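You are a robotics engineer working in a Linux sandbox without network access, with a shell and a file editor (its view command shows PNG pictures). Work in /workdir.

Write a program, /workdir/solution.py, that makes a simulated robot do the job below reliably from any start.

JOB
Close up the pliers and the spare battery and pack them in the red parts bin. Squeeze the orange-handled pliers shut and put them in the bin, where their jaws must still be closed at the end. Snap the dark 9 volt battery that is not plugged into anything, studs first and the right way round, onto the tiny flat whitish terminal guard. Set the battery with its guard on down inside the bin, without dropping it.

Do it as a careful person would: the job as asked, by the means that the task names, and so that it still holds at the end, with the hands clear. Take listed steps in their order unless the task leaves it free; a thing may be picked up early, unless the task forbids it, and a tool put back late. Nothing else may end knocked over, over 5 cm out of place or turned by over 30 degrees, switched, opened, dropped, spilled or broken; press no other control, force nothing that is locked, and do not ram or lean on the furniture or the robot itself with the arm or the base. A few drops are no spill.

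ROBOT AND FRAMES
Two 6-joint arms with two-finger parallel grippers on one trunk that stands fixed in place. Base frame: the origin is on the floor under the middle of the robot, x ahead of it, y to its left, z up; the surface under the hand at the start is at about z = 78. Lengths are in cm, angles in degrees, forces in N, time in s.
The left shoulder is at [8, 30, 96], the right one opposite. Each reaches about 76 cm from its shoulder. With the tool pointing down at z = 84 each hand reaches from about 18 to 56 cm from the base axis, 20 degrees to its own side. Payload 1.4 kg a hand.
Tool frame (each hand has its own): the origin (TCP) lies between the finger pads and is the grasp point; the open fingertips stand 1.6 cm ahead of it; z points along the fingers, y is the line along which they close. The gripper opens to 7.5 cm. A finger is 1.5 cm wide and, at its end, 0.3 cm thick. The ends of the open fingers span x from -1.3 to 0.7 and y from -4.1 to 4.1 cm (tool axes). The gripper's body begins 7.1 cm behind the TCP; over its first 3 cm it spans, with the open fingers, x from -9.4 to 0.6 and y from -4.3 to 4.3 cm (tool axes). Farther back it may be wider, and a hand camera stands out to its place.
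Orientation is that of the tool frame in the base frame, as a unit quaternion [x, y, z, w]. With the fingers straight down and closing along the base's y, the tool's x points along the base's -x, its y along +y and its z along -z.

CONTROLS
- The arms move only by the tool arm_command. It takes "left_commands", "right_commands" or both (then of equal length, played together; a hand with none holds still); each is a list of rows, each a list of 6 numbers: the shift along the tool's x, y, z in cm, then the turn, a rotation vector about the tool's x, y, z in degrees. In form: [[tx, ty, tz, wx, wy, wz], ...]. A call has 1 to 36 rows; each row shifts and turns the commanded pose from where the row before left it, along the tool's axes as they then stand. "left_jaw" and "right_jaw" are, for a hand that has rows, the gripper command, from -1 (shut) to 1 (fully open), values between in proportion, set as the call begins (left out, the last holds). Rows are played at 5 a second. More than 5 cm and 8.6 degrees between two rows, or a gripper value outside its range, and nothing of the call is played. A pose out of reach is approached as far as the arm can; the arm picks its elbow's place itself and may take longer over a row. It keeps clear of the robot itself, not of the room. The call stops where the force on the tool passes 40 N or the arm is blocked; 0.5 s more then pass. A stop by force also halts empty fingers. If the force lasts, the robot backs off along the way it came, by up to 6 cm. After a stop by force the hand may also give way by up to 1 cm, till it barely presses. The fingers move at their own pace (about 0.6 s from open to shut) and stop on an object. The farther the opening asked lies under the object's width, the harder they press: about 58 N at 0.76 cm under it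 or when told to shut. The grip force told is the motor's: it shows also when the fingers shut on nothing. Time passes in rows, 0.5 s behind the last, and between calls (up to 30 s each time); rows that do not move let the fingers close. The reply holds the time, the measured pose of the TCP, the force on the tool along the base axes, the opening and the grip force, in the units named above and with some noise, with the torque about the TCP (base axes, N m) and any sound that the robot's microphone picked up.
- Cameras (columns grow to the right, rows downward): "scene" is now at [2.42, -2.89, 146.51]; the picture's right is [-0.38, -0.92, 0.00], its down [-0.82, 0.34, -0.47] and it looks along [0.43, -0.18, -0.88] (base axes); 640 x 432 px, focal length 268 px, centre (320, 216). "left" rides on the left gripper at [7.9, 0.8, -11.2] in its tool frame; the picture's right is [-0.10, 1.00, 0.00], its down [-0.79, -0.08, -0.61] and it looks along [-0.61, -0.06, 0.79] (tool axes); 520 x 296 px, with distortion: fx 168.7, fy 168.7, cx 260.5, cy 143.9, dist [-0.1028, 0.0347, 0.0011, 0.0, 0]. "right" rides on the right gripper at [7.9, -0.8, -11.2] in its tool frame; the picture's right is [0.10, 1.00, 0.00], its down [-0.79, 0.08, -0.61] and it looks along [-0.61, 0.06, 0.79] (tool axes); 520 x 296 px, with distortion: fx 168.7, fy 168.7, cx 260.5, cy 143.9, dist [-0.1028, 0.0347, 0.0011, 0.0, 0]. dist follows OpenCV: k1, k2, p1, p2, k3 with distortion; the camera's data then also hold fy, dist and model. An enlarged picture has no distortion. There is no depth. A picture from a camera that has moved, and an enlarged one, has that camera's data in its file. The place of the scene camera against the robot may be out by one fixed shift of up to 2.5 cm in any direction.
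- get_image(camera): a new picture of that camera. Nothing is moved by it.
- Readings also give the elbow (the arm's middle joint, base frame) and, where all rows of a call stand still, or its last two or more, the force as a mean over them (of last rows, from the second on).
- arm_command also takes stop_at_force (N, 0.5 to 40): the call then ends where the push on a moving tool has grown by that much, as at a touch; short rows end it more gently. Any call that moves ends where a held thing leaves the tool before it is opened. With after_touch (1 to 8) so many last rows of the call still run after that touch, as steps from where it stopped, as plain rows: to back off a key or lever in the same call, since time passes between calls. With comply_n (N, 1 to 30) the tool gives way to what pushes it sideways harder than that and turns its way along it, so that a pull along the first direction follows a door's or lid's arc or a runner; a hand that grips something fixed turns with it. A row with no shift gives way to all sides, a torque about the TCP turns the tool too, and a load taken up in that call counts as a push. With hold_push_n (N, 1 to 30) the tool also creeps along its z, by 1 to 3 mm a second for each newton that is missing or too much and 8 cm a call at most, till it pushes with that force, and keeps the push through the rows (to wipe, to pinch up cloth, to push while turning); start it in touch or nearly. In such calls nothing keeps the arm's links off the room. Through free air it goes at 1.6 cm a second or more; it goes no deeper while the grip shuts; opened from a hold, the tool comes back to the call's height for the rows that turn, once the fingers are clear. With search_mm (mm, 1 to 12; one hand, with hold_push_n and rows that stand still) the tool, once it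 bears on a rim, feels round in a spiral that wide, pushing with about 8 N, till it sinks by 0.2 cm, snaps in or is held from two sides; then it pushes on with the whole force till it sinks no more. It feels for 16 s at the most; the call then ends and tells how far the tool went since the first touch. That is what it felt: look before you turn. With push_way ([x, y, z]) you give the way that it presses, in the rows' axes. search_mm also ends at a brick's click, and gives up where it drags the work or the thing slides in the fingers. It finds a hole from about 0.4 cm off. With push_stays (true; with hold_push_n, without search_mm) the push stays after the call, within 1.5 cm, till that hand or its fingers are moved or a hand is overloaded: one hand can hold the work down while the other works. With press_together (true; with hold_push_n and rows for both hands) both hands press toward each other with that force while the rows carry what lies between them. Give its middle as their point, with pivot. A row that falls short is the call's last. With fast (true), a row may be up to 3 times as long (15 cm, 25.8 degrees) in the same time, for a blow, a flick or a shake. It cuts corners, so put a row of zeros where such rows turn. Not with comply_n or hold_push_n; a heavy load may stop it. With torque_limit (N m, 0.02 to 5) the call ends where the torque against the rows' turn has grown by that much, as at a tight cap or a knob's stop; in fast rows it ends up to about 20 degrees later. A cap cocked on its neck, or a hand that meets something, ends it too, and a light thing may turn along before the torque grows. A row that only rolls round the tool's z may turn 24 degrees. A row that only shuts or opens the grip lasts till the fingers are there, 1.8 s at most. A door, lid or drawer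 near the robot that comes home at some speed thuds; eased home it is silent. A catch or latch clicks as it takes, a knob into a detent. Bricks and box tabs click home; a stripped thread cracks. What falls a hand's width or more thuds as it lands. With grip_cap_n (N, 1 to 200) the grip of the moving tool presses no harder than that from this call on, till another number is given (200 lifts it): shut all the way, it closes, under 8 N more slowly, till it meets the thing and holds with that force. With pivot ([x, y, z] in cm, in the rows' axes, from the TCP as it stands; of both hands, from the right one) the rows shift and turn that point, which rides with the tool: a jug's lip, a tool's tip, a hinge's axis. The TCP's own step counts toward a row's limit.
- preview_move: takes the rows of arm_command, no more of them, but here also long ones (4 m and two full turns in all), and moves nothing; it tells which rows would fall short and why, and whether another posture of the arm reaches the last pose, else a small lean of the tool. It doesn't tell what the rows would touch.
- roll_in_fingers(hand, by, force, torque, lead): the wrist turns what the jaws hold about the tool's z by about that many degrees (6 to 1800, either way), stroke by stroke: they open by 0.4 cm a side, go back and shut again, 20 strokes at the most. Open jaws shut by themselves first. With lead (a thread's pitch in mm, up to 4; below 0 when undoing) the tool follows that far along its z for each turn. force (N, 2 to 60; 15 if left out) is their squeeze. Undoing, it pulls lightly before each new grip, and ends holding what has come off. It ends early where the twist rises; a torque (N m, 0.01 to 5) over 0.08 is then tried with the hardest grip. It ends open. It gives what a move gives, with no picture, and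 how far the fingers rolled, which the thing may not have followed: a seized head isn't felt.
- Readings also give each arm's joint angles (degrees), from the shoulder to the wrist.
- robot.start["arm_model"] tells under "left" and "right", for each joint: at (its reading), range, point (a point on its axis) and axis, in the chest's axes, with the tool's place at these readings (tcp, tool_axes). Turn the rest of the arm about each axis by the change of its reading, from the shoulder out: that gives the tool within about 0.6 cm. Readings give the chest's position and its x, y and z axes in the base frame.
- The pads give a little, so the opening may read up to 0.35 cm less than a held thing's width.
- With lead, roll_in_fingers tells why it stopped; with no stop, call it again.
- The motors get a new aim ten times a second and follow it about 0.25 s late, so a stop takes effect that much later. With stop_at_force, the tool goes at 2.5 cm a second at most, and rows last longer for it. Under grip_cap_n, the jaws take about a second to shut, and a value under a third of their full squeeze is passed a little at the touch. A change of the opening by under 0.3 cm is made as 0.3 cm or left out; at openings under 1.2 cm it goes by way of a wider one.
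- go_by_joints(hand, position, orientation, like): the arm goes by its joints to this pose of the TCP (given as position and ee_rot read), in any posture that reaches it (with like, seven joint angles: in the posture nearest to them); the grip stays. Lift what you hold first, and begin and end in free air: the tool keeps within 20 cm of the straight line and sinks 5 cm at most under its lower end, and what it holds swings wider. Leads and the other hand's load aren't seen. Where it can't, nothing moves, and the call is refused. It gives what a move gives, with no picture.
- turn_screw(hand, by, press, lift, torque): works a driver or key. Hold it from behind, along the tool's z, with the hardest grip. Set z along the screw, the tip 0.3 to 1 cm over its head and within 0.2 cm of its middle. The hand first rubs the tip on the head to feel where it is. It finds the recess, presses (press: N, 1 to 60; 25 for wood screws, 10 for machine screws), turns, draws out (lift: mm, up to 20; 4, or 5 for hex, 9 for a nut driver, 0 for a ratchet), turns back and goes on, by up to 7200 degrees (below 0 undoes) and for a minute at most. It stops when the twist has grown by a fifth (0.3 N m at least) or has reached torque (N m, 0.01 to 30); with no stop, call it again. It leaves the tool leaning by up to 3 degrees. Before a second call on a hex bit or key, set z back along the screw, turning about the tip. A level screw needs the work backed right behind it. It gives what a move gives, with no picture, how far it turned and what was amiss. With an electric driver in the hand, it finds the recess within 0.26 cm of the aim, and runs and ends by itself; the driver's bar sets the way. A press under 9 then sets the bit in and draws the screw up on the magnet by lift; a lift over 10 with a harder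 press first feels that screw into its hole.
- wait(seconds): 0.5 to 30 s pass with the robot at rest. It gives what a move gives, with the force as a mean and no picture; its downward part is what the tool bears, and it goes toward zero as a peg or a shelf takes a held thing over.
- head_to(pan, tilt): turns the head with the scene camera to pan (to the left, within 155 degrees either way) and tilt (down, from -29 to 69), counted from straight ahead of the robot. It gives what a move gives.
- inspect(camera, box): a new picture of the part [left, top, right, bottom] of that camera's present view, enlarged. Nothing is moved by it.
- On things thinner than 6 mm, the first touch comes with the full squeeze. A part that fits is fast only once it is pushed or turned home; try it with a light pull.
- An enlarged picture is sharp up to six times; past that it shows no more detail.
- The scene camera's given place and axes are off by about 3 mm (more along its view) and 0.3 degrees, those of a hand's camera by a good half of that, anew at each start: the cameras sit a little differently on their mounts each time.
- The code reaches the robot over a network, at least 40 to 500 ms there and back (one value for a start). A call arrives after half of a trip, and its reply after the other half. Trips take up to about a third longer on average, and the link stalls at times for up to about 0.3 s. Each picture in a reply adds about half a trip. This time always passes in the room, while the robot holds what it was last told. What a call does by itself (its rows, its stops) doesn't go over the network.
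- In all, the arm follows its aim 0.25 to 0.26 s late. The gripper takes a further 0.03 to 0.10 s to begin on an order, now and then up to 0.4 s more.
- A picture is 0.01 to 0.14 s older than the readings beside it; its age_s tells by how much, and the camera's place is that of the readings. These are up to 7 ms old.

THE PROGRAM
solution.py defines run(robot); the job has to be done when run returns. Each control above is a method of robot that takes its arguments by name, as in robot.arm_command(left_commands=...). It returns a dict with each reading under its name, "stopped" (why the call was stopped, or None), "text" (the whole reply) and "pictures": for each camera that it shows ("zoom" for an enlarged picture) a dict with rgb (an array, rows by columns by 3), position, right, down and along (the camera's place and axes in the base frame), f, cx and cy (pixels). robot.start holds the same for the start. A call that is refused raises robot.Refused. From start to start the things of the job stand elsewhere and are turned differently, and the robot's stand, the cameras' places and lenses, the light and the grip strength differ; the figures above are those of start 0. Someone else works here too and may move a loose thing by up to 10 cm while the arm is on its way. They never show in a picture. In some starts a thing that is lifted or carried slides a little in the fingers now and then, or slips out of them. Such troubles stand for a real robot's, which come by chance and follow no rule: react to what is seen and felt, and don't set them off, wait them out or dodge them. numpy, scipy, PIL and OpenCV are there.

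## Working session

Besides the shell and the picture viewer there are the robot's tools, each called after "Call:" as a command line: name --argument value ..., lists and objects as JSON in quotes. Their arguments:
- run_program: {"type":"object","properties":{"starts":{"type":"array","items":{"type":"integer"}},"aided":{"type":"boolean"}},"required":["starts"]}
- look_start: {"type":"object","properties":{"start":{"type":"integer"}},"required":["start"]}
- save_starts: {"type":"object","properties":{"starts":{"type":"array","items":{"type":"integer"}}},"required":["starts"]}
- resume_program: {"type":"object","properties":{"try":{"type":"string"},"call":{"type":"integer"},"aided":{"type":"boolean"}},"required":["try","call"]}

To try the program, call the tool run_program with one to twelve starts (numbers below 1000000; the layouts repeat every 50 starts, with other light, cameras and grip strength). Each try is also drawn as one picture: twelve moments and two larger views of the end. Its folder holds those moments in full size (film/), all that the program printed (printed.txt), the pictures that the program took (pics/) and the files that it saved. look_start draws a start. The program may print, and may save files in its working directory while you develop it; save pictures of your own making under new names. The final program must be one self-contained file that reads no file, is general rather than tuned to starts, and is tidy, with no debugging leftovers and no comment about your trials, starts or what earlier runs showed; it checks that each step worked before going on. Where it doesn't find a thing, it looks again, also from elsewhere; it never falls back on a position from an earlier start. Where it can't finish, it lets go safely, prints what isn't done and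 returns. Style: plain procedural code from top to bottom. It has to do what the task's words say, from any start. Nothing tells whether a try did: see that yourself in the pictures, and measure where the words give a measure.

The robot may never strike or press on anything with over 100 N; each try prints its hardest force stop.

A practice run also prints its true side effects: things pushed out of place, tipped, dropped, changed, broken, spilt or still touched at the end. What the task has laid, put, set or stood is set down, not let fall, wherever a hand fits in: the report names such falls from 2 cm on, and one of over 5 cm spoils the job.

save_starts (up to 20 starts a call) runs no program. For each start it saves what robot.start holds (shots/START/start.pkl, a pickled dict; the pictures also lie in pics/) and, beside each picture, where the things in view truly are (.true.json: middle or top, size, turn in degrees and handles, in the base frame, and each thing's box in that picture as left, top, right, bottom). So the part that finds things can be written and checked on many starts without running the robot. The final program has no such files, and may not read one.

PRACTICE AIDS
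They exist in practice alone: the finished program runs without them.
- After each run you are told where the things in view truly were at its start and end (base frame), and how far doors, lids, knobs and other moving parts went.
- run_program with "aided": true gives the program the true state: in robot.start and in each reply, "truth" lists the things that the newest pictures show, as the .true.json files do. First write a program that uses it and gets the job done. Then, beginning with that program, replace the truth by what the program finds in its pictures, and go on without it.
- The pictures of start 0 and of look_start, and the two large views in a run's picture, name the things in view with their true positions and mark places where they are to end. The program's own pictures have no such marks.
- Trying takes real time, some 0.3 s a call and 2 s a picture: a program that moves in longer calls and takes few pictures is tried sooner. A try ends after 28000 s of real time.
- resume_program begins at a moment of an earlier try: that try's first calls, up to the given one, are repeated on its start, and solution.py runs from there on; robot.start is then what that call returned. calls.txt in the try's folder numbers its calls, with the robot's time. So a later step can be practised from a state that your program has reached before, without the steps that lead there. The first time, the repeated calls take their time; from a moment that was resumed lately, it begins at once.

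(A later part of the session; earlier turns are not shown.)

```bash
cd /workdir && cat src/c_sight.py src/d_motion.py
```

```text
# ---------------------------------------------------------------- pictures

GRID = block(np.arange(12, 84, 0.25), np.arange(-60, 60, 0.25), (TABLE,)).reshape(288, 480, 3)
ON_TABLE = np.eye(3)
HALF_TURN = frame(axes=turn("z", 180))


def as_view(picture, correction):
    pose = frame(picture["position"], Rotation.from_matrix(np.c_[picture["right"], picture["down"], picture["along"]]).as_matrix())
    return {"rgb": picture["rgb"], "pose": correction @ pose, "f": picture["f"], "centre": np.array([picture["cx"], picture["cy"]])}


def project(view, points):
    local = (points - view["pose"][:3, 3]) @ view["pose"][:3, :3]
    return view["centre"] + view["f"] * local[..., :2] / np.maximum(local[..., 2:], 0.1)


def whole_view(camera):
    return cameras[camera] if camera == "scene" else dict(cameras[camera], pose=tool(camera) @ cameras[camera]["pose"])


def picture(camera, points, margin=0.0):
    """An enlarged picture of the part of the view in which the points lie, with so many cm around them."""
    whole = whole_view(camera)
    size = np.array(whole["rgb"].shape[1::-1])
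    pixels = np.clip(project(whole, points), 0, size)
    extent = np.ptp(pixels, axis=0) + 2 * margin * whole["f"] / norm(points - whole["pose"][:3, 3], axis=1).min()
    half = size / 2 * np.clip((extent / size).max(), 1 / 6, 1)
    middle = np.clip((pixels.min(0) + pixels.max(0)) / 2, half, size - half)
    box = [int(round(value)) for value in np.r_[middle - half, middle + half]]
    correction = frame((0, 0, state["head error"])) if camera == "scene" else tool(camera) @ inv(reading(camera))
    return dict(as_view(link["robot"].inspect(camera=camera, box=box)["pictures"]["zoom"], correction), camera=camera)


def picture_of(camera, name, margin):
    return picture(camera, apply(things[name], shape_of(name)["points"]), margin)


def pierced(eye, points, pose, planes, margin=0.0, beyond=False):
    """Whether the lines of sight to the points pass through a convex piece, before the points or also beyond them."""
    normals = planes[:, :3] @ pose[:3, :3].T
    outside = normals @ (eye - pose[:3, 3]) + planes[:, 3] - margin
    rates = (points - eye) @ normals.T + 1e-9
    crossings = -outside / rates
    enter, leave = np.where(rates < 0, crossings, 0).max(1), np.where(rates > 0, crossings, 9).min(1)
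    return np.maximum(enter, 0) < (leave if beyond else np.minimum(leave, 1 - 0.6 / norm(points - eye, axis=1)))


def in_sight(camera, points):
    """Whether a hand's camera shows the points, well clear of its own fingers and of the bin."""
    view = whole_view(camera)
    shown = (abs(project(view, points) / view["centre"] - 1) < 0.75).all(1)
    for pose, body, margin in ((tool(camera), hand_shape(camera, gap_of(camera)), 0.8), (things["bin"], bin_shape(), 3)):
        for part in body["pieces"][:5]:
            shown &= ~pierced(view["pose"][:3, 3], points, pose, part["planes"], margin)
    return shown


def outline(view, name, pose, body=None):
    """The points of a thing's outline that the view shows, the ways out of the outline there and their colour cues."""
    body = body or shape_of(name)
    eye = view["pose"][:3, 3]
    points, ways, first, second = (body["edges"] @ pose[:3, :3].T).transpose(1, 0, 2)
    points = points + pose[:3, 3]
    rays = points - eye
    out = np.cross(rays, ways)
    pixels = project(view, points)
    keep = ((rays * first).sum(1) * (rays * second).sum(1) < 0) & (norm(out, axis=1) > 0.3 * norm(rays, axis=1))
    keep &= (pixels > 4).all(1) & (pixels < np.array(view["rgb"].shape[1::-1]) - 5).all(1)
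    out = out[keep] * (np.sign((out * (first + second)).sum(1)) / (norm(out, axis=1) + 1e-9))[keep, None]
    points, cues = points[keep], body["cues"][keep].astype(int)
    hidden = np.any([pierced(eye, points + 0.05 * out, pose, part["planes"], beyond=True) for part in body["pieces"]], 0) & (cues != DARK)
    for other in set(things) - {name}:
        for part in shape_of(other)["pieces"]:
            hidden |= pierced(eye, points, things[other], part["planes"], 0.1, beyond=other != "bin" and name != "battery")
            if other == "bin" and name == "pliers":
                cues[(cues == GRIP) & pierced(eye, points, things[other], part["planes"], beyond=True)] = GRIP_ON_RED
    if view["camera"] != "scene":
        for part in hand_shape(view["camera"], gap_of(view["camera"]))["pieces"][:5]:
            hidden |= pierced(eye, points, tool(view["camera"]), part["planes"], 0.2, beyond=True)
    return points[~hidden], out[~hidden], cues[~hidden]


def across(view, out):
    """The outline's normals in the picture."""
    normals = out @ view["pose"][:3, :2]
    return normals / norm(normals, axis=1)[:, None]


def contrast(view, blur, pixels, normals, cues):
    """How much each point's cue falls from inside to outside, at each of its places in the picture."""
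    result = np.zeros(pixels.shape[:2], "f4")
    for cue in np.unique(cues):
        if cue == GREY_OR_DARK:
            some = cues == cue
            result[some] = np.maximum(*(contrast(view, blur, pixels[some], normals[some], np.full(some.sum(), either)) for either in (GREY, DARK)))
            continue
        if (cue, blur) not in view:
            smooth = cv2.GaussianBlur(view["rgb"] @ CUES[cue], (0, 0), blur)
            view[cue, blur] = np.dstack([cv2.Sobel(smooth, -1, way, 1 - way, ksize=1) for way in (1, 0)]) * (-1.25 * blur)
        slopes = cv2.remap(view[cue, blur], pixels[cues == cue].astype("f4"), None, cv2.INTER_LINEAR)
        result[cues == cue] = (slopes * normals[cues == cue, None]).sum(2)
    return result


def pixels_per_cm(view, name, pose):
    return view["f"] / norm(middle_of(name, pose) - view["pose"][:3, 3])


def search(view, name, poses, reach, axes=ON_TABLE):
    """Slides the thing from each of the poses along the first two axes. Gives how well its outline fits at best, and where."""
    scale = pixels_per_cm(view, name, poses[0])
    step = max(2 / scale, reach / 14)
    shifts = block(*[np.arange(-(reach // step), reach // step + 1) * step] * 2, (0,)) @ axes.T
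    best = -1, poses[0]
    for pose in poses:
        points, out, cues = outline(view, name, pose)
        if len(points) > 20:
            points, out, cues = (values[::len(points) // 70 + 1] for values in (points, out, cues))
            falls = contrast(view, min(round(step * scale), 8), project(view, points[:, None] + shifts), across(view, out), cues)
            scores = np.clip(falls, -0.03, 0.12).mean(0)
            if scores.max() > best[0]:
                best = scores.max(), moved(pose, shifts[scores.argmax()])
    return best


def fit(view, name, pose, spread, prior=None, axes=ON_TABLE, about=None):
    """Pulls the outline onto the picture's edges. Gives the share of it that then lies on an edge, and the pose.

    spread tells how far the pose may be from the prior along the axes and round them (about a point), in cm and degrees.
    """
    prior, stiffness = pose if prior is None else prior, np.array(spread, float) ** -2
    about = middle_of(name, prior) if about is None else about
    extent = min(shape_of(name)["size"] * pixels_per_cm(view, name, pose), 500)
    leeway = max(1.5, extent / 125)
    for span in np.geomspace(max(extent / 16, 6), 2 * leeway, 8):
        points, out, cues = outline(view, name, pose)
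        if len(points) < 25:
            return 0.0, pose
        normals, trials = across(view, out), np.linspace(-span, span, 41)
        falls = contrast(view, 1.2 if span < 10 else 2, project(view, points)[:, None] + normals[:, None] * trials[:, None], normals, cues)
        best = (falls * (1 - 0.4 * (trials / span) ** 2)).argmax(1)
        peaks = falls[np.arange(len(points)), best]
        lobes = np.maximum(falls - 0.6 * peaks[:, None], 0) * (abs(trials - trials[best, None]) < 3)
        offsets = lobes @ trials / (lobes.sum(1) + 1e-9)
        middle = apply(pose @ inv(prior), about)
        gains = view["f"] / ((points - view["pose"][:3, 3]) @ view["pose"][:3, 2]) / norm(out @ view["pose"][:3, :2], axis=1)
        effects = gains[:, None] * np.c_[out @ axes, np.radians(np.cross(points - middle, out) @ axes)]
        away = np.r_[(middle - about) @ axes, difference(prior, pose)[1] @ axes]
        change, noise = np.zeros(6), span / 4
        for _ in range(6):
            weights = np.clip(peaks / 0.1, 0, 1) ** 2 / (1 + ((offsets - effects @ change) / noise) ** 2) ** 2 / noise ** 2 / 4
            change = np.linalg.solve(effects.T * weights @ effects + np.diag(stiffness), effects.T * weights @ offsets - stiffness * away)
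        pose = moved(turned(pose, rotation(axes @ change[3:]), middle), axes @ change[:3])
    return np.mean((abs(offsets - effects @ change) < leeway) & (peaks > 0.03)), pose


def spun(name, pose, angles, axis=(0, 0, 1)):
    return [turned(pose, rotation(np.multiply(axis, angle)), middle_of(name, pose)) for angle in angles]


# ---------------------------------------------------------------- finding the things

def from_above(view, height):
    """Maps over the table's grid, at that height, of where the view shows each colour."""
    rgb = cv2.remap(view["rgb"], project(view, GRID + (0, 0, height)).astype("f4"), None, cv2.INTER_LINEAR) + 6.0
    red, green, blue = rgb.transpose(2, 0, 1)
    wood = np.median(rgb[(red > 1.15 * green) & (red < 1.9 * green) & (green > 1.35 * blue)], axis=0)
    shown = rgb.sum(2) > 18
    red, green, blue = np.log(rgb / wood).transpose(2, 0, 1)
    warm, cool = red - green, blue - green
    return {"wood": (abs(warm) < 0.25) & (cool < 0.4) & (red > -0.8), "bin": warm > 0.3,
            "pliers": (warm > 0.3) & (cool < 0.4) & (red > 0), "battery": (red < -0.75) & (warm < 0.25) & shown,
            "guard": (blue > 0.55) & (cool > 0.4) & (warm < 0)}


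def blurred(mask, cm):
    return cv2.GaussianBlur(mask.astype("f4"), (0, 0), cm * 4)


def likely_places(view, name):
    """Places where the view shows a patch of the thing's colour and size that is no other known thing, the likeliest first."""
    height, size = {"bin": (6, 6), "pliers": (1, 4), "battery": (2.3, 1), "guard": (0.3, 0.8)}[name]
    colours = from_above(view, height)
    score = blurred(colours[name], size)
    if name in ("battery", "guard"):
        score -= 1.5 * blurred(~colours["wood"] & ~colours["bin"], 3)
    peaks = (score == cv2.dilate(score, np.ones((8 * int(size + 1) + 1,) * 2))) & (score > 0.03)
    places = GRID[peaks][np.argsort(GRID[peaks][:, 0] / 200 - score[peaks])]
    known = [(things[other], shape_of(other)) for other in set(things) - {"bin"}]
    for pose, body in known + [(tool(hand), hand_shape(hand, gap_of(hand))) for hand in SIDE if name != "bin"]:
        for part in body["pieces"][:5 if body["size"] > 25 else None]:
            places = places[~pierced(view["pose"][:3, 3], places + (0, 0, height), pose, part["planes"], 0.5, beyond=True)]
    return places[:3]


def fit_opening(view, pose, spread):
    """Fits the pliers with openings near the one believed, and keeps the best."""
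    trials = []
    for state["opening"] in range(max(state["opening"] - 6, 0), min(state["opening"] + 6, PLIERS_OPEN) + 1, 3):
        trials.append((*fit(view, "pliers", pose, spread), state["opening"]))
    share, pose, state["opening"] = max(trials, key=lambda trial: trial[0] - trial[2] / 300)
    return share, pose


def find(view, name):
    """Looks closely at the likely places for a thing, and keeps its pose if its outline fits at one of them."""
    things.pop(name, None)
    forms = [(state["opening"], state["face"], side) for side in ((0, 0), (90, 0), (0, 90), (180, 0))[:4 if name == "battery" else 1]]
    if name == "pliers":
        forms = [(opening, face, (0, 0)) for opening in (PLIERS_OPEN, PLIERS_OPEN // 2, 0) for face in (1, -1)]
    for place in likely_places(view, name):
        reach = {"bin": 5, "pliers": 5, "battery": 2, "guard": 1}[name]
        close = picture(view["camera"], place + block((0,), (0,), (0, 9 if name == "bin" else 2)), shape_of(name)["size"] / 2 + reach)
        trials = []
        for state["opening"], state["face"], side in forms:
            pose = levelled(name, frame(place, turn("xy", side)) @ frame(-shape_of(name)["middle"]))
            angles = range(-180, 0 if reach < 5 and 90 not in side else 180, 10 if reach < 5 else 6)
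            pose = search(close, name, spun(name, pose, angles), reach)[1]
            trials.append((*fit(close, name, pose, (3, 3, 1.5 if name == "bin" else 0.3, 0.5, 0.5, 8)), state["opening"], state["face"]))
        share, pose, state["opening"], state["face"] = max(trials, key=lambda trial: trial[0])
        if name == "pliers":
            share, pose = fit_opening(close, pose, (1, 1, 0.3, 0.5, 0.5, 4))
        if share > 0.6:
            if name == "bin" and view["camera"] == "scene":
                state["head error"] += TABLE - pose[2, 3]
            things[name] = levelled(name, pose)
            if name == "guard":
                find_ring(close)
            return


def face_on(view, pose, height, half=(1.3, 0.7)):
    """The brightness over a thing's face at that height of its frame, 20 cells to the cm, with its x along the rows."""
    cells = block(np.linspace(-half[0], half[0], round(40 * half[0]) + 1), np.linspace(-half[1], half[1], round(40 * half[1]) + 1), (height,))
    pixels = project(view, apply(pose, cells)).astype("f4").reshape(round(40 * half[0]) + 1, -1, 2)
    return cv2.remap(view["rgb"].mean(2, dtype="f4"), pixels, None, cv2.INTER_LINEAR)


def find_ring(view):
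    """Turns the guard's frame so that its ring, which casts more shade than its small stud, lies toward +x."""
    face = face_on(view, things["guard"], GUARD_TOP + 0.1)
    shade = np.maximum(np.median(face) - face, 0) ** 2
    if shade[:len(face) // 2].sum() > shade[len(face) // 2:].sum():
        things["guard"] = things["guard"] @ HALF_TURN


def read_studs(view):
    """How much the carried battery's end looks as believed, with its small stud toward +x, and how much the other way round."""
    face = np.sqrt(face_on(view, things["battery"], 0.05, (4.5, 4.5)))
    scores = {1: 0, -1: 0}
    for scale, way in itertools.product((19, 21, 23), scores):
        x, y = np.mgrid[-24:25, -14:15] / scale
        ring, stud = np.hypot(x + 0.635 * way, y), np.hypot(x - 0.635 * way, y)
        likeness = cv2.matchTemplate(face, blurred((abs(ring - 0.36) < 0.06) | (stud < 0.28), 0.25), cv2.TM_CCOEFF_NORMED)
        hole, top = (cv2.matchTemplate(face, (radii < 0.18).astype("f4"), cv2.TM_CCORR) for radii in (ring, stud))
        scores[way] = max(scores[way], (likeness * (top > 1.5 * hole)).max())
    return scores.values()


def map_free_table(view):
    """Keeps, for each place on the grid, how far it is from the table's edge and from all that is not part of the job."""
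    wood = cv2.morphologyEx(from_above(view, 0)["wood"].astype("u1"), cv2.MORPH_OPEN, np.ones((9, 9)))
    top = cv2.fillConvexPoly(np.zeros_like(wood), cv2.convexHull(cv2.findNonZero(wood)), 1)
    free = cv2.morphologyEx(wood, cv2.MORPH_CLOSE, np.ones((3, 3))).ravel() > 0
    for name in set(things) - {"bin"}:
        for part in shape_of(name)["pieces"]:
            free[~free] = pierced(view["pose"][:3, 3], GRID.reshape(-1, 3)[~free], things[name], part["planes"], 1.5, beyond=True)
    state["free"] = cv2.distanceTransform(free.reshape(top.shape) * top, cv2.DIST_L2, 5) / 4


# ---------------------------------------------------------------- moving

STIFFNESS = np.array([80, 80, 80, 12, 10, 10])      # of the joints, N m per radian
SHOULDER = np.array([0, 1, 0, 0, 0, 0])
FIRM = 33           # N, the hardest push


def note(reply):
    link.update(reply)
    if held:
        things[held["name"]] = tool(held["hand"]) @ held["pose"]
    if "snap" in str(reply.get("heard")) and held.get("name") == "battery":
        state["guarded"] = True


def apart(pose, other):
    """How far apart poses are, in cm, with 2.5 degrees counted as a cm."""
    shift, angle = difference(pose, other)
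    return np.maximum(norm(shift, axis=-1), norm(angle, axis=-1) / 2.5)


def setting_out(hand):
    """Where the hand is, leaving out that part of its lag which only large turns of the joints would make good."""
    def lag(poses):
        return np.concatenate(difference(as_seen(hand, wanted[hand]), poses), -1) * (1, 1, 1, 0.25, 0.25, 0.25)

    q = joints(hand, as_seen(hand, wanted[hand]))[0]
    effects = lag(tool_poses(hand, q + np.eye(6))) - lag(tool_poses(hand, q))
    return as_read(hand, tool_poses(hand, q + np.linalg.solve(effects @ effects.T + 0.007 * np.eye(6), effects @ lag(tool(hand))))[0])


def strain(hand):
    return aim[hand][:3, 3] - reading(hand)[:3, 3]


def command(hand, poses):
    """Moves the hand's aim by the steps from where the hand is through the poses."""
    way = [setting_out(hand), *as_read(hand, tool_poses(hand, joints(hand, poses)[0]))]
    wanted[hand] = way[-1]
    play(hand, way)


def play(hand, poses):
    """Moves the hand's aim by the steps between the poses."""
    way = [poses[0]]
    for pose in poses[1:]:
        count = int(apart(way[-1], pose) / 3) + 1
        way += list(between(way[-1], pose, np.arange(1, count + 1) / count))
    steps = inv(way[:-1]) @ way[1:]
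    note(link["robot"].arm_command(**{hand + "_commands": np.c_[steps[:, :3, 3], rotation_vector(steps[:, :3, :3])].tolist()}))
    aim[hand] = aim[hand] @ inv(way[0]) @ way[-1]
    stopped = link["stopped"] or "out of reach" in link["text"] and f"the {hand} arm is at the end of its reach"
    if stopped:
        aim[hand] = wanted[hand] = reading(hand)
    if held.get("hand") == hand and gap_of(hand) < held["gap"] - 1:
        name = held["name"]
        held.clear()
        del things[name]
        raise Trouble(f"the {name} slipped out of the fingers")
    if stopped:
        raise Trouble(stopped)


def set_gap(hand, gap, force=200):
    note(link["robot"].arm_command(**{hand + "_commands": [[0.0] * 6], hand + "_jaw": 2 * gap / FULL_GAP - 1}, grip_cap_n=force))
    note(link["robot"].wait(seconds=0.5))


def follow(hand, path, carefully, watch=False):
    """Goes along a path, watching the bin if told so; carefully, in short steps and no further if the hand is held up."""
    length = np.r_[0, np.cumsum(apart(path[:-1], path[1:]))]
    step, rows = (0.6, 2) if carefully else (2, 7)
    marks = path[np.searchsorted(length, np.linspace(0, length[-1], int(length[-1] / step) + 2)[1:] - 1e-6)]
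    before = strain(hand)
    for count, first in enumerate(range(0, len(marks), rows)):
        command(hand, marks[first:first + rows])
        if carefully and norm(strain(hand) - before) > 3:
            command(hand, moved(tool(hand), before - strain(hand)))
            raise Trouble(f"the {hand} hand was held up")
        if watch and (count % 3 == 2 or not carefully):
            sight_bin(hand, 1.0 if carefully else 2.5)


def settle(hand, goal, tolerance=0.15):
    for _ in range(4):
        if apart(tool(hand), goal) > tolerance:
            command(hand, goal)


def rise(hand, height=HOVER):
    follow(hand, raised(tool(hand), np.linspace(0, height, 50)), carefully=True)


def lower(hand, goal, beyond=0.0):
    """Goes straight down to the goal, or so far beyond it, unless the hand meets something. Gives the least height over the goal."""
    free, limit = strain(hand)[2], 2.0
    while (height := tool(hand)[2, 3] - goal[2, 3]) > 0.07 - beyond:
        step = min(0.6 if height > 1.5 else 0.3, height + beyond)
        command(hand, raised(goal, height - step))
        if height - (tool(hand)[2, 3] - goal[2, 3]) > max(0.5 * step, 0.08):
            free, limit = strain(hand)[2], 0.8
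        elif free - strain(hand)[2] > limit:
            height = tool(hand)[2, 3] - goal[2, 3]
            command(hand, raised(goal, height + 0.7 * (free - strain(hand)[2])))
            break
    return height


def hop(hand, goal):
    """Lifts the hand and brings it down at a goal nearby; from the end of one hop the next is exact to some tenths of a mm.

    The shoulder lifts alone till its play is taken up, or the wrist would drag what lies under the hand. All joints
    then come in from one side at an even pace, so that their friction and play leave them alike each time.
    """
    up = joints(hand, raised(tool(hand), np.array([0, 0.6, 1.2])))[0]
    q, above = joints(hand, raised(goal, np.array([0, 2.2])))[0]
    bend = np.copysign(max(2 - abs(above[2] - q[2]), 0), above[2] - q[2])
    descent = np.outer((1, 1, 0.75, 0.5, 0.25, 0), above - q + (-0.8, 0, bend, -bend, 1.6, 1.6))
    wanted[hand] = as_read(hand, goal)
    play(hand, as_read(hand, tool_poses(hand, np.vstack([up[0] + (up - up[0]) * SHOULDER, q + descent]))))


def nodded(hand, depths):
    """The tool's poses as the shoulder alone takes it down by these depths."""
    q = joints(hand, tool(hand))[0]
    heights = tool_poses(hand, q + np.outer((0, 1), SHOULDER))[:, 2, 3]
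    return tool_poses(hand, q + np.outer(depths, SHOULDER) / (heights[0] - heights[1]))


def press(hand, point):
    """Pushes straight down on a point that the hand bears on, harder and harder till the guard snaps on, and eases off."""
    q = joints(hand, tool(hand))[0]
    start = tool_poses(hand, q)[0]
    rises = apply(tool_poses(hand, q + np.eye(6)) @ inv(start), point)[:, 2] - point[2]
    aims = tool_poses(hand, q - np.outer(np.arange(60), np.degrees(np.degrees(rises) / 100 / STIFFNESS)))
    push = 0
    while not state["guarded"] and (more := min(int((FIRM - norm(link[hand + "_contact_force"])) * 0.6), 6, len(aims) - 1 - push)) > 0:
        play(hand, aims[push:push + more + 1])
        push += more
    if push:
        play(hand, aims[np.linspace(push, 0, 12).round().astype(int)])


def travel(hand, goal):
    """Takes the hand to the goal. Before a tight last stretch it looks anew; it gives up there if its load has slid."""
    for last_stretch in (False, True):
        path, least = route(hand, goal)
        room = room_to_pass(hand, path[::10])
        if least < min(room[0], 0) - 0.5:
            raise Trouble(f"the {hand} hand has no free way")
        roomy = np.flatnonzero(room > 2) * 10
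        start, end = (len(path), len(path)) if last_stretch or not len(roomy) else (roomy[0], roomy[-1] + 1)
        if start > 0:
            follow(hand, path[:start + 1], carefully=True, watch=start == len(path))
        if end > start + 1:
            follow(hand, path[start:end], carefully=False, watch=end < len(path))
        if end == len(path):
            break
        if held.get("hand") == hand and check_grip() > 0.6:
            return False
    settle(hand, goal, 0.4)
    return True


def park(*hands):
    for hand in hands:
        if apart(tool(hand), parked(hand)) > 4:
            travel(hand, parked(hand))


def withdraw():
    """Takes both hands up from whatever they are near, and parks them."""
    for hand in sorted(SIDE, key=lambda hand: -apart(tool(hand), parked(hand))):
        if tool(hand)[2, 3] < TABLE + 7:
            rise(hand)
        park(hand)
```

```bash
cd /workdir && cat src/e_look.py src/f_job.py
```

```text
# ---------------------------------------------------------------- looking

def correct(hand, change):
    """Sets the hand's readings right, so that what it saw at some pose comes to lie at change @ pose."""
    shift, angle = difference(reading(hand), change @ tool(hand))
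    error[hand] = shift, rotation(angle)
    note({})


def sight_bin(hand, reach=2.5):
    """Sets the hand's readings right by the bin, if its camera shows enough of that. reach tells how far off they may be."""
    known = things["bin"]
    if len(outline(whole_view(hand), "bin", known)[0]) < 30 + 20 * min(reach, 3):
        return False
    view = picture_of(hand, "bin", reach)
    pose = search(view, "bin", spun("bin", known, np.arange(-2, 3) * reach * 0.6), reach)[1] if reach > 1 else known
    for _ in range(2):
        share, pose = fit(view, "bin", pose, reach * np.array((0.3, 0.3, 0.2, 0.6, 0.6, 0.6)), known, about=tool(hand)[:3, 3])
    if share > 0.6:
        correct(hand, known @ inv(pose))
    return share > 0.6


def look(hand, name, reach=2.5, moved_itself=True):
    """Finds a thing that lies before the hand's camera anew, and sets the hand's height and tilt right by it.

    Where the thing is not taken to have moved, the rest of the difference is put down to the hand as well.
    """
    view = picture_of(hand, name, reach)
    pose = search(view, name, spun(name, things[name], (-10, -5, 0, 5, 10)), reach)[1]
    share, pose = fit(view, name, pose, (3, 3, 0.6, 0.2, 0.2, 10))
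    if name == "pliers":
        share, pose = fit_opening(view, pose, (1, 1, 0.3, 0.1, 0.1, 4))
    if share < 0.55:
        raise Trouble(f"the {name} is not where it was")
    if moved_itself:
        things[name] = levelled(name, pose)
    correct(hand, things[name] @ inv(pose))
    return view


def check_grip():
    """Finds how the carried thing lies in the fingers. Gives how far it has slid."""
    name, hand, before = held["name"], held["hand"], held["pose"]
    view, axes = picture_of(hand, name, 1.0), tool(hand)[:3, [0, 2, 1]]
    spread = 0.5, 0.5, 0.2, 2, 2, 6
    share, pose = fit(view, name, things[name], (0.3, 0.3, 0.2, 1, 1, 1), axes=axes, about=tool(hand)[:3, 3])
    if share < 0.7:
        poses = [turned(things[name], rotation(axes[:, 2] * angle), tool(hand)[:3, 3]) for angle in range(-40, 41, 4)]
        again = fit(view, name, search(view, name, poses, 1.5, axes)[1], spread, axes=axes, about=tool(hand)[:3, 3])
        if again[0] > share + 0.15:
            share, pose = again
    if share < 0.45:
        raise Trouble(f"the {name} cannot be seen in the fingers")
    held.update(pose=inv(tool(hand)) @ pose, gap=gap_of(hand))
    note({})
    return norm(apply(held["pose"], shape_of(name)["points"]) - apply(before, shape_of(name)["points"]), axis=1).max()


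def misfit(height):
    """The shift and the turn that would bring the carried battery square over the guard, from so far above its studs."""
    hand = held["hand"]
    view = picture_of(hand, "battery", 1.2)
    battery = fit(view, "battery", things["battery"], (0.15, 0.15, 0.1, 0.7, 0.7, 0.7), axes=tool(hand)[:3, [0, 2, 1]])[1]
    held["pose"], things["battery"] = inv(tool(hand)) @ battery, battery
    table = lowest(battery, block((-0.7, 0.7), (-0.2, 0.2), (0,))) - height - STUDS_MEET
    guard = search(view, "guard", spun("guard", resting("guard", things["guard"], table), (-10, -5, 0, 5, 10)), 0.8)[1]
    share, guard = fit(view, "guard", guard, (1, 1, 0.01, 0.1, 0.1, 10))
    if share < 0.5:
        raise Trouble("the guard cannot be seen under the battery")
    things["guard"] = levelled("guard", guard)
    shift, angle = difference(battery, guard)
    return shift * (1, 1, 0), angle * (0, 0, 1)


def check_guard():
    """Looks whether the guard hangs under the lifted battery or still lies on the table; a snap that was heard counts too."""
    view = picture(held["hand"], np.array([things[name][:3, 3] for name in ("battery", "guard")]), 2.5)
    heard, state["guarded"] = state["guarded"], False
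    lying = fit(view, "guard", search(view, "guard", [things["guard"]], 1.0)[1], (0.5, 0.5, 0.3, 0.2, 0.2, 5))[0]
    hanging = fit(view, "guard", things["battery"] @ frame((0, 0, -GUARD_TOP)), (0.15, 0.15, 0.1, 1, 1, 2))[0]
    state["guarded"] = bool(hanging + 0.6 * heard > lying + 0.5)


LOOKOUTS = (None, (-2, 24, 40), (-10, 3, 20), (-24, 16, 10))


def lookout(hand, ahead, aside, inward):
    """A pose so far ahead of the bin and toward the hand's side, or as near there as the arm reaches, looking so far inward."""
    way = (things["bin"][:3, 3] + (ahead, aside * SIDE[hand], 0) - shoulder(hand))[:2]
    place = shoulder(hand) + (*way * np.clip(norm(way), 30, 50) / norm(way), 2)
    return frame(place, pointing(-inward * SIDE[hand], 25))


def survey(*names):
    """Finds the bin and these things from the head, and whatever it misses from the hands, in one place after another."""
    withdraw()
    for name in {*names, state["guarded"] and "guard"}:
        things.pop(name, None)
    before = things.get("bin")
    view = picture("scene", GRID.reshape(-1, 3))
    for name in ("bin", *names):
        find(view, name)
    if "bin" not in things:
        raise Trouble("the bin cannot be found")
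    for name in set(things) - {"bin", *names, held.get("name")}:
        things[name] = things["bin"] @ inv(before) @ things[name]
    for hand in SIDE:
        sight_bin(hand, 6.0)
    for place, hand in itertools.product(LOOKOUTS, SIDE):
        if missing := [name for name in names if name not in things]:
            if place:
                travel(hand, lookout(hand, *place))
                sight_bin(hand)
            view = picture(hand, GRID.reshape(-1, 3))
            for name in missing:
                find(view, name)
            park(hand)
    map_free_table(picture("scene", GRID.reshape(-1, 3)))
    for name in set(names) - set(things):
        raise Trouble(f"the {name} cannot be found")
    if "battery" in names:
        state["studs seen"] = False


# ---------------------------------------------------------------- handling

THINGS = ("pliers", "battery", "guard")
TRIES = 10
SHUT = 3            # degrees of opening up to which the pliers count as shut


def close_round(name, hand, grip, width):
    """Brings the open fingers down round a thing and shuts them."""
    park(other_hand(hand))
    set_gap(hand, min(width + PLAY_TO_GRIP, FULL_GAP))
    travel(hand, raised(on_floor(things[name] @ grip), HOVER))
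    look(hand, name, moved_itself=sight_bin(hand))
    if rooms(name, things[name][None], [(hand, grip, width, 0)])[0, 0] < -0.3:
        raise Trouble(f"the {name} lies where the {hand} hand has no room")
    settle(hand, raised(on_floor(things[name] @ grip), HOVER - 1))
    look(hand, name, 0.7)
    beyond = 0.8 if name == "guard" else 0
    if lower(hand, on_floor(things[name] @ grip), beyond) > 0.5 + beyond:
        rise(hand)
        raise Trouble(f"the fingers did not get down beside the {name}")
    set_gap(hand, 0, 20 if name == "guard" else 200)


def open_and_rise(hand, play):
    held.clear()
    set_gap(hand, min(gap_of(hand) + play, FULL_GAP))
    rise(hand)


def pick_up(name, hand, grip, width):
    close_round(name, hand, grip, width)
    if not 1.2 < gap_of(hand) < width + 0.5:
        open_and_rise(hand, 2 * PLAY_TO_GRIP)
        raise Trouble(f"the fingers did not shut on the {name}")
    pose = inv(tool(hand)) @ things[name]
    pose = squared(pose, (0, 1, 0), apply(pose, grip[:3, 3]))
    held.update(name=name, hand=hand, gap=gap_of(hand), pose=moved(pose, apply(pose, grip[:3, 3]) * (0, -1, 0)))
    rise(hand)
    check_grip()


def set_down(goal):
    """Lowers the carried thing till it bears on what is under it, lets go and looks whether it has stayed."""
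    name, hand = held["name"], held["hand"]
    settle(hand, raised(goal, HOVER) @ inv(held["pose"]))
    if abs(lower(hand, goal @ inv(held["pose"]), beyond=1.2)) > 1.15:
        rise(hand)
        raise Trouble(f"the {name} did not come down where it should")
    things[name] = levelled(name, things[name])
    open_and_rise(hand, PLAY_TO_LEAVE + 0.2 if in_bin(name, goal) else PLAY_TO_GRIP)
    look(hand, name, 1.5)


def bring_over(name, goals, onto=None):
    """Carries a thing till it hangs over one of the goals, gripping it anew on the way where need be. Gives that goal."""
    for _ in range(12):
        hand, grip, width, goal, final = choose(name, goals(name), onto)
        if not held:
            pick_up(name, hand, grip, width)
        elif onto and not state["studs seen"]:
            look_at_studs()
        elif travel(hand, raised(goal, HOVER) @ grip) and check_grip() < 0.8:
            if final:
                return goal
            set_down(goal)
    raise Trouble(f"the {name} could not be brought into place")


def look_at_studs():
    """Turns the battery's studs toward the other hand's camera, and its frame so that the small stud lies toward +x."""
    hand, camera = held["hand"], other_hand(held["hand"])
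    set_gap(camera, 1.5)
    places = GRID[::8, ::8][state["free"][::8, ::8] > 5]
    poses = frame(dice.choice(places, 20000) + np.outer(dice.uniform(5, 20, 20000), (0, 0, 1)), Rotation.random(20000, dice).as_matrix())
    rays = poses[:, :3, 3] - whole_view(camera)["pose"][:3, 3]
    facing = (rays * poses[:, :3, 2]).sum(1) / norm(rays, axis=1)
    q, slack = joints(hand, poses @ inv(held["pose"]))
    cost = norm(rays, axis=1) / 20 - 4 * facing + poses[:, 2, 3] / 10 + abs(q - joints(hand, tool(hand))[0]).max(1) / 60
    good = np.flatnonzero((facing > 0.75) & (slack > 8) & (norm(rays, axis=1) > 25) & in_sight(camera, poses[:, :3, 3]))
    good = good[room_to_pass(hand, poses[good] @ inv(held["pose"])) > AMPLE]
    if not len(good):
        raise Trouble("the battery's studs cannot be turned toward a camera")
    travel(hand, poses[good[cost[good].argmin()]] @ inv(held["pose"]))
    check_grip()
    believed, other_way = read_studs(picture(camera, things["battery"][None, :3, 3], 4.5))
    set_gap(camera, FULL_GAP)
    state["studs seen"] = abs(believed - other_way) > 0.15
    if state["studs seen"] and other_way > believed:
        held["pose"] = held["pose"] @ HALF_TURN
        note({})


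# ---------------------------------------------------------------- the job

def squeeze_pliers():
    grips = grips_of("jaws")
    worth = enough(rooms("pliers", things["pliers"][None], grips)[:, 0]) - [grip[3] for grip in grips]
    hand, grip, width, _ = grips[worth.argmax()]
    close_round("pliers", hand, grip, width)
    state["opening"] = 0
    open_and_rise(hand, PLAY_TO_GRIP)
    look(hand, "pliers", 1.5)
    if state["opening"] > SHUT:
        raise Trouble("the pliers did not shut")


def pack_pliers():
    if state["opening"] > SHUT:
        squeeze_pliers()
    if held or not in_bin("pliers", things["pliers"]):
        set_down(bring_over("pliers", goals_in_bin))
    if state["opening"] > SHUT or not in_bin("pliers", things["pliers"]):
        raise Trouble("the pliers do not lie shut in the bin")


def line_up(level, offset):
    """Hops till the shoulder's arc would land the battery's studs on the guard's, off by so much. Gives the height left."""
    hand = held["hand"]
    goal = raised(tool(hand), 1.4)
    for count in range(12):
        hop(hand, goal)
        height = tool(hand)[2, 3] - level
        shift, angle = misfit(height)
        start, end = apply(nodded(hand, (0, 1)), held["pose"][:3, 3])
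        miss = (shift + offset - (end - start) * height) * (1, 1, 0)
        if height < 0.55 and norm(miss) < 0.07 and norm(angle) < 2.5:
            break
        goal = turned(tool(hand), rotation(angle), things["battery"][:3, 3])
        goal = moved(goal, (miss + (end - start) * (height - 0.35)) * (1 if count < 2 else 0.6))
    return height


def seat_battery(offset):
    """Sets the battery's studs on the guard's, presses and lifts it again.

    Once touched, the guard goes along with the battery. So a first touch only tells its height, and the battery is
    lined up just above that.
    """
    hand = held["hand"]
    seated = frame((0, 0, STUDS_MEET)) @ inv(held["pose"])
    settle(hand, raised(things["guard"] @ seated, 2))
    look(hand, "guard", 0.7)
    lower(hand, things["guard"] @ seated, beyond=1.0)
    if not state["guarded"]:
        height = line_up(tool(hand)[2, 3], offset)
        play(hand, as_read(hand, nodded(hand, np.linspace(0, height + 0.1, 4))))
        log('MISS', misfit(0)[0][:2])
        press(hand, things["battery"][:3, 3])
    hop(hand, raised(tool(hand), 1.5))
    rise(hand, HOVER - 1.5)


def make_room_for_snapping():
    """Moves the guard to a better place, where the battery could hardly be set onto it as it lies."""
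    if held.get("name") == "battery" and ease_of_snapping(things["guard"][None])[0] < enough(1):
        set_down(bring_over("battery", goals_on_table))
    if held.get("name") == "guard" or not held and ease_of_snapping(things["guard"][None])[0] < ease_of_snapping(goals_on_table("guard")[0]).max() - 0.15:
        set_down(bring_over("guard", goals_for_guard))


def snap_battery():
    if state["guarded"]:
        return
    make_room_for_snapping()
    bring_over("battery", goals_on_guard, "guard")
    sight_bin(held["hand"])
    for attempt in range(4):
        look(held["hand"], "guard")
        seat_battery(dice.normal(size=3) * 0.03 * attempt)
        check_grip()
        check_guard()
        if state["guarded"]:
            return
    set_down(bring_over("battery", goals_on_table))
    raise Trouble("the battery does not snap onto the guard")


def pack_battery():
    things.pop("guard", None)
    if held or not in_bin("battery", things["battery"]):
        set_down(bring_over("battery", goals_in_bin))
    if not in_bin("battery", things["battery"]):
        raise Trouble("the battery does not stand in the bin")


def let_go():
    """Puts down what is still carried: on free table, or failing that on what lies under it."""
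    try:
        set_down(bring_over(held["name"], goals_on_table))
    except Trouble:
        if held:
            lower(held["hand"], resting(held["name"], things[held["name"]]) @ inv(held["pose"]), beyond=1.2)
            open_and_rise(held["hand"], PLAY_TO_GRIP)


def begin(robot):
    link["robot"] = robot
    note(robot.start)
    state.update({"opening": PLIERS_OPEN, "face": 1, "guarded": False, "studs seen": False, "head error": 0.0})
    for hand in SIDE:
        error[hand], aim[hand], wanted[hand] = (np.zeros(3), np.eye(3)), reading(hand), reading(hand)
        cameras[hand] = dict(as_view(robot.start["pictures"][hand], inv(reading(hand))), camera=hand)
    note(robot.head_to(pan=0, tilt=57))
    cameras["scene"] = dict(as_view(robot.get_image(camera="scene")["pictures"]["scene"], np.eye(4)), camera="scene")


def run(robot):
    begin(robot)
    steps = [(pack_pliers, "pliers", "the pliers are not packed shut"), (snap_battery, "guard", "the guard is not on the battery"),
             (pack_battery, "battery", "the battery is not packed")]
    for _ in range(TRIES):
        try:
            survey(*sorted({step[1] for step in steps} - {held.get("name"), state["guarded"] and "guard"}, key=THINGS.index))
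            while steps:
                steps[0][0]()
                steps.pop(0)
            break
        except (Trouble, robot.Refused) as trouble:
            print(f"Trouble: {trouble}.")
    try:
        if held:
            let_go()
        withdraw()
    except (Trouble, robot.Refused) as trouble:
        print(f"Trouble: {trouble}.")
    print("Not done: " + "; ".join(step[2] for step in steps) + "." if steps else "Done.")
```

```bash
cd /workdir && cat dev.py lg.sh sm.sh views.py tr.py build.sh; ls runs | tail -12; ls
```

```text
# ================================================================ development hooks
import pickle as _pickle, time as _time, copy as _copy, builtins as _b, traceback as _tb
np.set_printoptions(precision=2, suppress=True, linewidth=190)
_LOG = open('log.txt', 'w'); _T = {}; _N = [0]; _C = {}
_NAMES = {'bin': 'red parts bin', 'battery': 'spare 9 volt battery', 'guard': 'battery terminal guard', 'pliers': 'orange combination pliers'}
def log(*a): _b.print(f"[{link.get('clock', 0):.0f}]", *a, file=_LOG, flush=True)
def print(*a): log('PRINT', *a); _b.print(*a)
def _yaw(X): return float(np.degrees(np.arctan2(X[1, 0], X[0, 0])))
def _d(X): return f"{X[:3, 3]} y{_yaw(X):.1f} t{np.degrees(np.arccos(np.clip(X[2, 2], -1, 1))):.1f}"
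def _tr(n):
    t = _T.get(_NAMES[n], {}); s = f"{t.get('centre')} y{t.get('yaw')} t{t.get('tilt')}"
    if n == 'pliers' and 'pliers handle' in _T: s += f" pivot {_T['pliers handle'].get('pivot')} open {_T['pliers handle'].get('now')}"
    return s
class _Robot:
    def __init__(s, r): s.r = r; s.start = r.start; s.Refused = r.Refused; s.see(r.start)
    def see(s, reply):
        for t in reply.get('truth', []): _T[t['name']] = t
        return reply
    def __getattr__(s, k):
        def call(**kw):
            t = _time.time(); r = s.see(getattr(s.r, k)(**kw)); _N[0] += 1
            _C.setdefault(k, []).append(_time.time() - t)
            odd = [l for l in r.get('text', '').split('\n') if not l.startswith(('left_', 'right_', 'clock', 'chest', 'head pan', 'truth')) and 'joints allow' not in l and 'stops so far' not in l and k != 'inspect']
            if odd: log('  text', _N[0], ' | '.join(odd)[:300])
            if r.get('stopped') or r.get('heard'): log('  !!', k, _N[0], r.get('stopped'), r.get('heard'))
            return r
        return call
_views = []
def _snapshot(view, tag):
    _views.append({'tag': tag, 'view': {k: v for k, v in view.items() if isinstance(k, str)}, 'things': _copy.deepcopy(things), 'state': {k: v for k, v in state.items() if k != 'free'},
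                   'held': _copy.deepcopy(held), 'error': _copy.deepcopy(error), 'T': _copy.deepcopy({k: v for k, v in _T.items() if k in _NAMES.values() or k == 'pliers handle'}),
                   'link': {k: v for k, v in link.items() if k not in ('robot', 'pictures', 'truth', 'arm_model')}, 'call': _N[0]})
_picture = picture
def picture(camera, points, margin=0.0):
    v = _picture(camera, points, margin); _snapshot(v, camera); v['n'] = len(_views) - 1
    return v
_fit = fit
def fit(view, name, pose, spread, prior=None, axes=ON_TABLE, about=None):
    share, out = _fit(view, name, pose, spread, prior, axes, about)
    if 'n' in view: _views[view['n']].setdefault('fits', []).append((name, share, out, state['opening'], state['guarded']))
    if view['camera'] != 'scene': log(f"   fit #{view.get('n')} {view['camera']} {name} {share:.2f} moved {difference(pose, out)[0]} {difference(pose, out)[1]}")
    return share, out
def _wrap(name, after=None, before=None):
    f = globals()[name]
    def g(*a, **k):
        if before: log(name, before(*a, **k))
        r = f(*a, **k)
        if after: log(name, '->', after(r, *a, **k))
        return r
    globals()[name] = g
_err = lambda h: f"err {error[h][0]} {rotation_vector(error[h][1])}"
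_wrap('find', lambda r, v, n: f"{n} {_d(things[n]) if n in things else None} open {state['opening']} head {state['head error']:.2f} TRUE {_tr(n)}")
_wrap('sight_bin', lambda r, h, *a: f"{h} {r} {_err(h)}")
_wrap('look', lambda r, h, n, *a, **k: f"{h} {n} {_d(things[n])} {_err(h)} TRUE {_tr(n)}")
_wrap('check_grip', lambda r: f"slid {r:.2f} gap {held['gap']} in tool {held['pose'][:3, 3]} now {_d(things[held['name']])} TRUE {_tr(held['name'])}")
_wrap('route', lambda r, h, g: f"{h} to {g[:3, 3]} q {joints(h, g)[0][0].round()} least {r[1]:.2f} top {r[0][:, 2, 3].max():.0f} call {_N[0]}")
_wrap('lower', lambda r, h, g, *a, **k: f"{h} height {r:.2f} off {difference(g, tool(h))[0]} {difference(g, tool(h))[1]} F {link[h + '_contact_force']}")
_wrap('set_gap', lambda r, h, g, *a, **k: f"{h} {g:.1f}: {gap_of(h)} force {link[h + '_gripper_force']}")
_wrap('choose', lambda r, n, *a, **k: f"{n} {r[0]} width {r[2]} grip z {r[1][:3, 2]} goal {_d(r[3])} final {r[4]}")
_wrap('misfit', lambda r, h: f"h {h:.2f} off {r[0][:2]} yaw {r[1][2]:.1f} F {link[held['hand'] + '_contact_force']} TRUE {_tr('battery')} {_tr('guard')}")
_wrap('press', lambda r, *a: f"{state['guarded']}")
_wrap('check_guard', lambda r: f"{state['guarded']} {[(f[0], round(f[1], 2)) for f in _views[-1]['fits']]}")
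_play = play
def play(hand, way):
    try: _play(hand, way)
    finally:
        if _V[0]: log(f"     c {tool(hand)[:3, 3]} r {difference(_V[1], tool(hand))[1]} F {link[hand + '_contact_force']} gap {gap_of(hand)} strain {strain(hand)} ")
_V = [0, None]
def _verbose(name):
    f = globals()[name]
    def g(h, goal, *a, **k):
        _V[:] = 1, goal if goal.ndim == 2 else tool(h); log(name, 'goal', _V[1][:3, 3])
        try: return f(h, goal, *a, **k)
        finally: _V[0] = 0
    globals()[name] = g
_verbose('press'); _verbose('lower')
_run = globals().get('run')
def run(robot):
    t0 = _time.time()
    try: (globals().get('experiment') or _run)(_Robot(robot))
    except Exception: log(_tb.format_exc()); _b.print(_tb.format_exc())
    finally:
        log('END calls', _N[0], 'real', round(_time.time() - t0), 'cpu', round(_time.process_time()), {k: (len(v), round(float(np.mean(v)), 2)) for k, v in _C.items()})
        for n in _NAMES: log('  truth', n, _tr(n))
        _pickle.dump(_views, open('views.pkl', 'wb'))
def resume(robot, run, call):
    V = [v for v in _pickle.load(open(f'/workdir/runs/{run}/views.pkl', 'rb')) if v['call'] <= call][-1]
    link['robot'] = robot; note(robot.start); note(robot.wait(seconds=0.5))
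    things.update(V['things']); state.update(V['state']); held.update(V['held']); error.update(V['error']); note({})
    for hand in SIDE:
        aim[hand] = wanted[hand] = reading(hand)
        cameras[hand] = dict(as_view(robot.get_image(camera=hand)["pictures"][hand], inv(reading(hand))), camera=hand)
    cameras["scene"] = dict(as_view(robot.get_image(camera="scene")["pictures"]["scene"], np.eye(4)), camera="scene")
    map_free_table(picture("scene", GRID.reshape(-1, 3)))
#!/bin/bash
# lg.sh run from_time [to_time] [v]
grep -v "text [0-9]* [a-z]* joints allow" runs/$1/log.txt | awk -v a=$2 -v b=${3:-9999} '{t=substr($1,2)+0; if (t>=a && t<=b) print}' | { if [ "$4" = v ]; then cat; else grep -v "fit #\|     c \|lower goal\|sight_bin\|set_gap"; fi; } | sed 's/  */ /g' | cut -c1-${W:-210}
#!/bin/bash
# sm.sh run : one summary per start
for d in runs/$1_start*; do echo "== ${d#runs/}: $(grep -c . $d/log.txt) lines, $(grep 'END calls' $d/log.txt | cut -c1-40)"; grep "PRINT\|Traceback\|Error\|!!\|MISS\|choose" $d/log.txt | sed 's/  */ /g; s/choose -> //; s/grip z.*goal/goal/' | cut -c1-${W:-110}; done
"""python3 views.py run cols width [indices]  -> v/a.png with the last fit of each picture drawn"""
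from off import *
def restore(V):
    things.clear();things.update(V['things']);state.update(V['state']);held.clear();held.update(V['held']);error.update(V['error']);link.update(V['link'])
    return dict(V['view'])
def load(run): return pickle.load(open(f'runs/{run}/views.pkl','rb'))
if __name__=='__main__':
    ims=[]
    for run in sys.argv[1].split(','):
      Vs=load(run)
      for i in [int(a) for a in sys.argv[4:]] or range(len(Vs)):
        if i>=len(Vs):continue
        V=Vs[i];v=restore(V);im=v['rgb'].copy();tag=f"{run[-2:]}#{i} {V['tag']}"
        if V.get('fits'):
            n,sh,X,state['opening'],state['guarded']=max(V['fits'],key=lambda f:f[1]);draw(v,n,X,im);tag+=f" {n} {sh:.2f}"
        cv2.putText(im,tag,(4,22),0,0.7,(0,255,255),2);ims.append(im)
    sheet(ims,int(sys.argv[2]),int(sys.argv[3]))
"""tr.py run first last : believed vs true pose of the carried thing, relative to the bin"""
from views import *
np.set_printoptions(precision=2,suppress=True,linewidth=200)
Vs=load(sys.argv[1]);B0=None
for i,V in enumerate(Vs):
    if not int(sys.argv[2])<=i<=int(sys.argv[3]) or not V['held'] or 'bin' not in V['things']: continue
    restore(V);n=held['name'];T=V['T'];h=held['hand']
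    nxt=Vs[i+1] if i+1<len(Vs) else V
    X=things[n]
    after=(frame(reading(h)[:3,3]+nxt['error'][h][0],nxt['error'][h][1]@reading(h)[:3,:3]))@held['pose']
    if n=='pliers': tp=np.array(T['pliers handle']['pivot']);pt=(0,0,0.9);t=T['orange combination pliers']
    else: t=T[NAMES[n]];tp=np.array(t['centre']);pt=(0,0,2.3 if n=='battery' else 0.3)
    tb=np.array(T['red parts bin']['centre'])-(0,0,6.2)
    e=lambda X:(tp-tb)-(apply(X,pt)-things['bin'][:3,3])
    tl=lambda X:np.degrees(np.arccos(min(X[2,2],1)))
    print(i,f"[{link['clock']:.0f}]",V['tag'],[(f[0],round(float(f[1]),2)) for f in V.get('fits',[])][-1:],'true',tp,'bin',tb[:2],'err before',e(X),'after',e(after),f"tilt {tl(after):.0f}/{t['tilt']} yaw {yaw(after):.0f}/{t['yaw']}",joints(h,tool(h))[0][0].round())
#!/bin/bash
# ./build.sh        -> p.py (the program) and solution.py (program + dev hooks [+ experiment file])
# ./build.sh final  -> solution.py = the program alone
cd /workdir; cat src/*.py > p.py
if [ "$1" = final ]; then cp p.py solution.py; else cat p.py dev.py $1 > solution.py; fi
022_start6
022_start7
023_start39
024_start39
025_start39
026_start39
027_start0
027_start1
027_start12
027_start14
027_start22
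027_start31
bak
build.sh
dev.py
e1.py
e2.py
e3.py
e4.py
e5.py
e6.py
e7.py
ed.py
err.pkl
fitbin0.py
kin.py
lg.sh
lib0.py
lib1.py
lib2.py
log.txt
mont.py
o1.txt
o2.txt
off.py
old
p.py
pics
runs
shots
show.py
sm.sh
solution.py
src
start0
studs.pkl
t1.py
t10.py
t11.py
t12.py
t13.py
t14.py
t15.py
t16.py
t17.py
t18.py
t19.py
t2.py
t20.py
t21.py
t22.py
t23.py
t24.py
t25.py
t26.py
t27.py
t28.py
t29.py
t3.py
t30.py
t4.py
t5.py
t6.py
t7.py
t8.py
t9.py
tab.py
top.py
tr.py
v
views.py
vis.py
x1.py
x2.py
x3.py
x4.py
x5.py
x6.py
```

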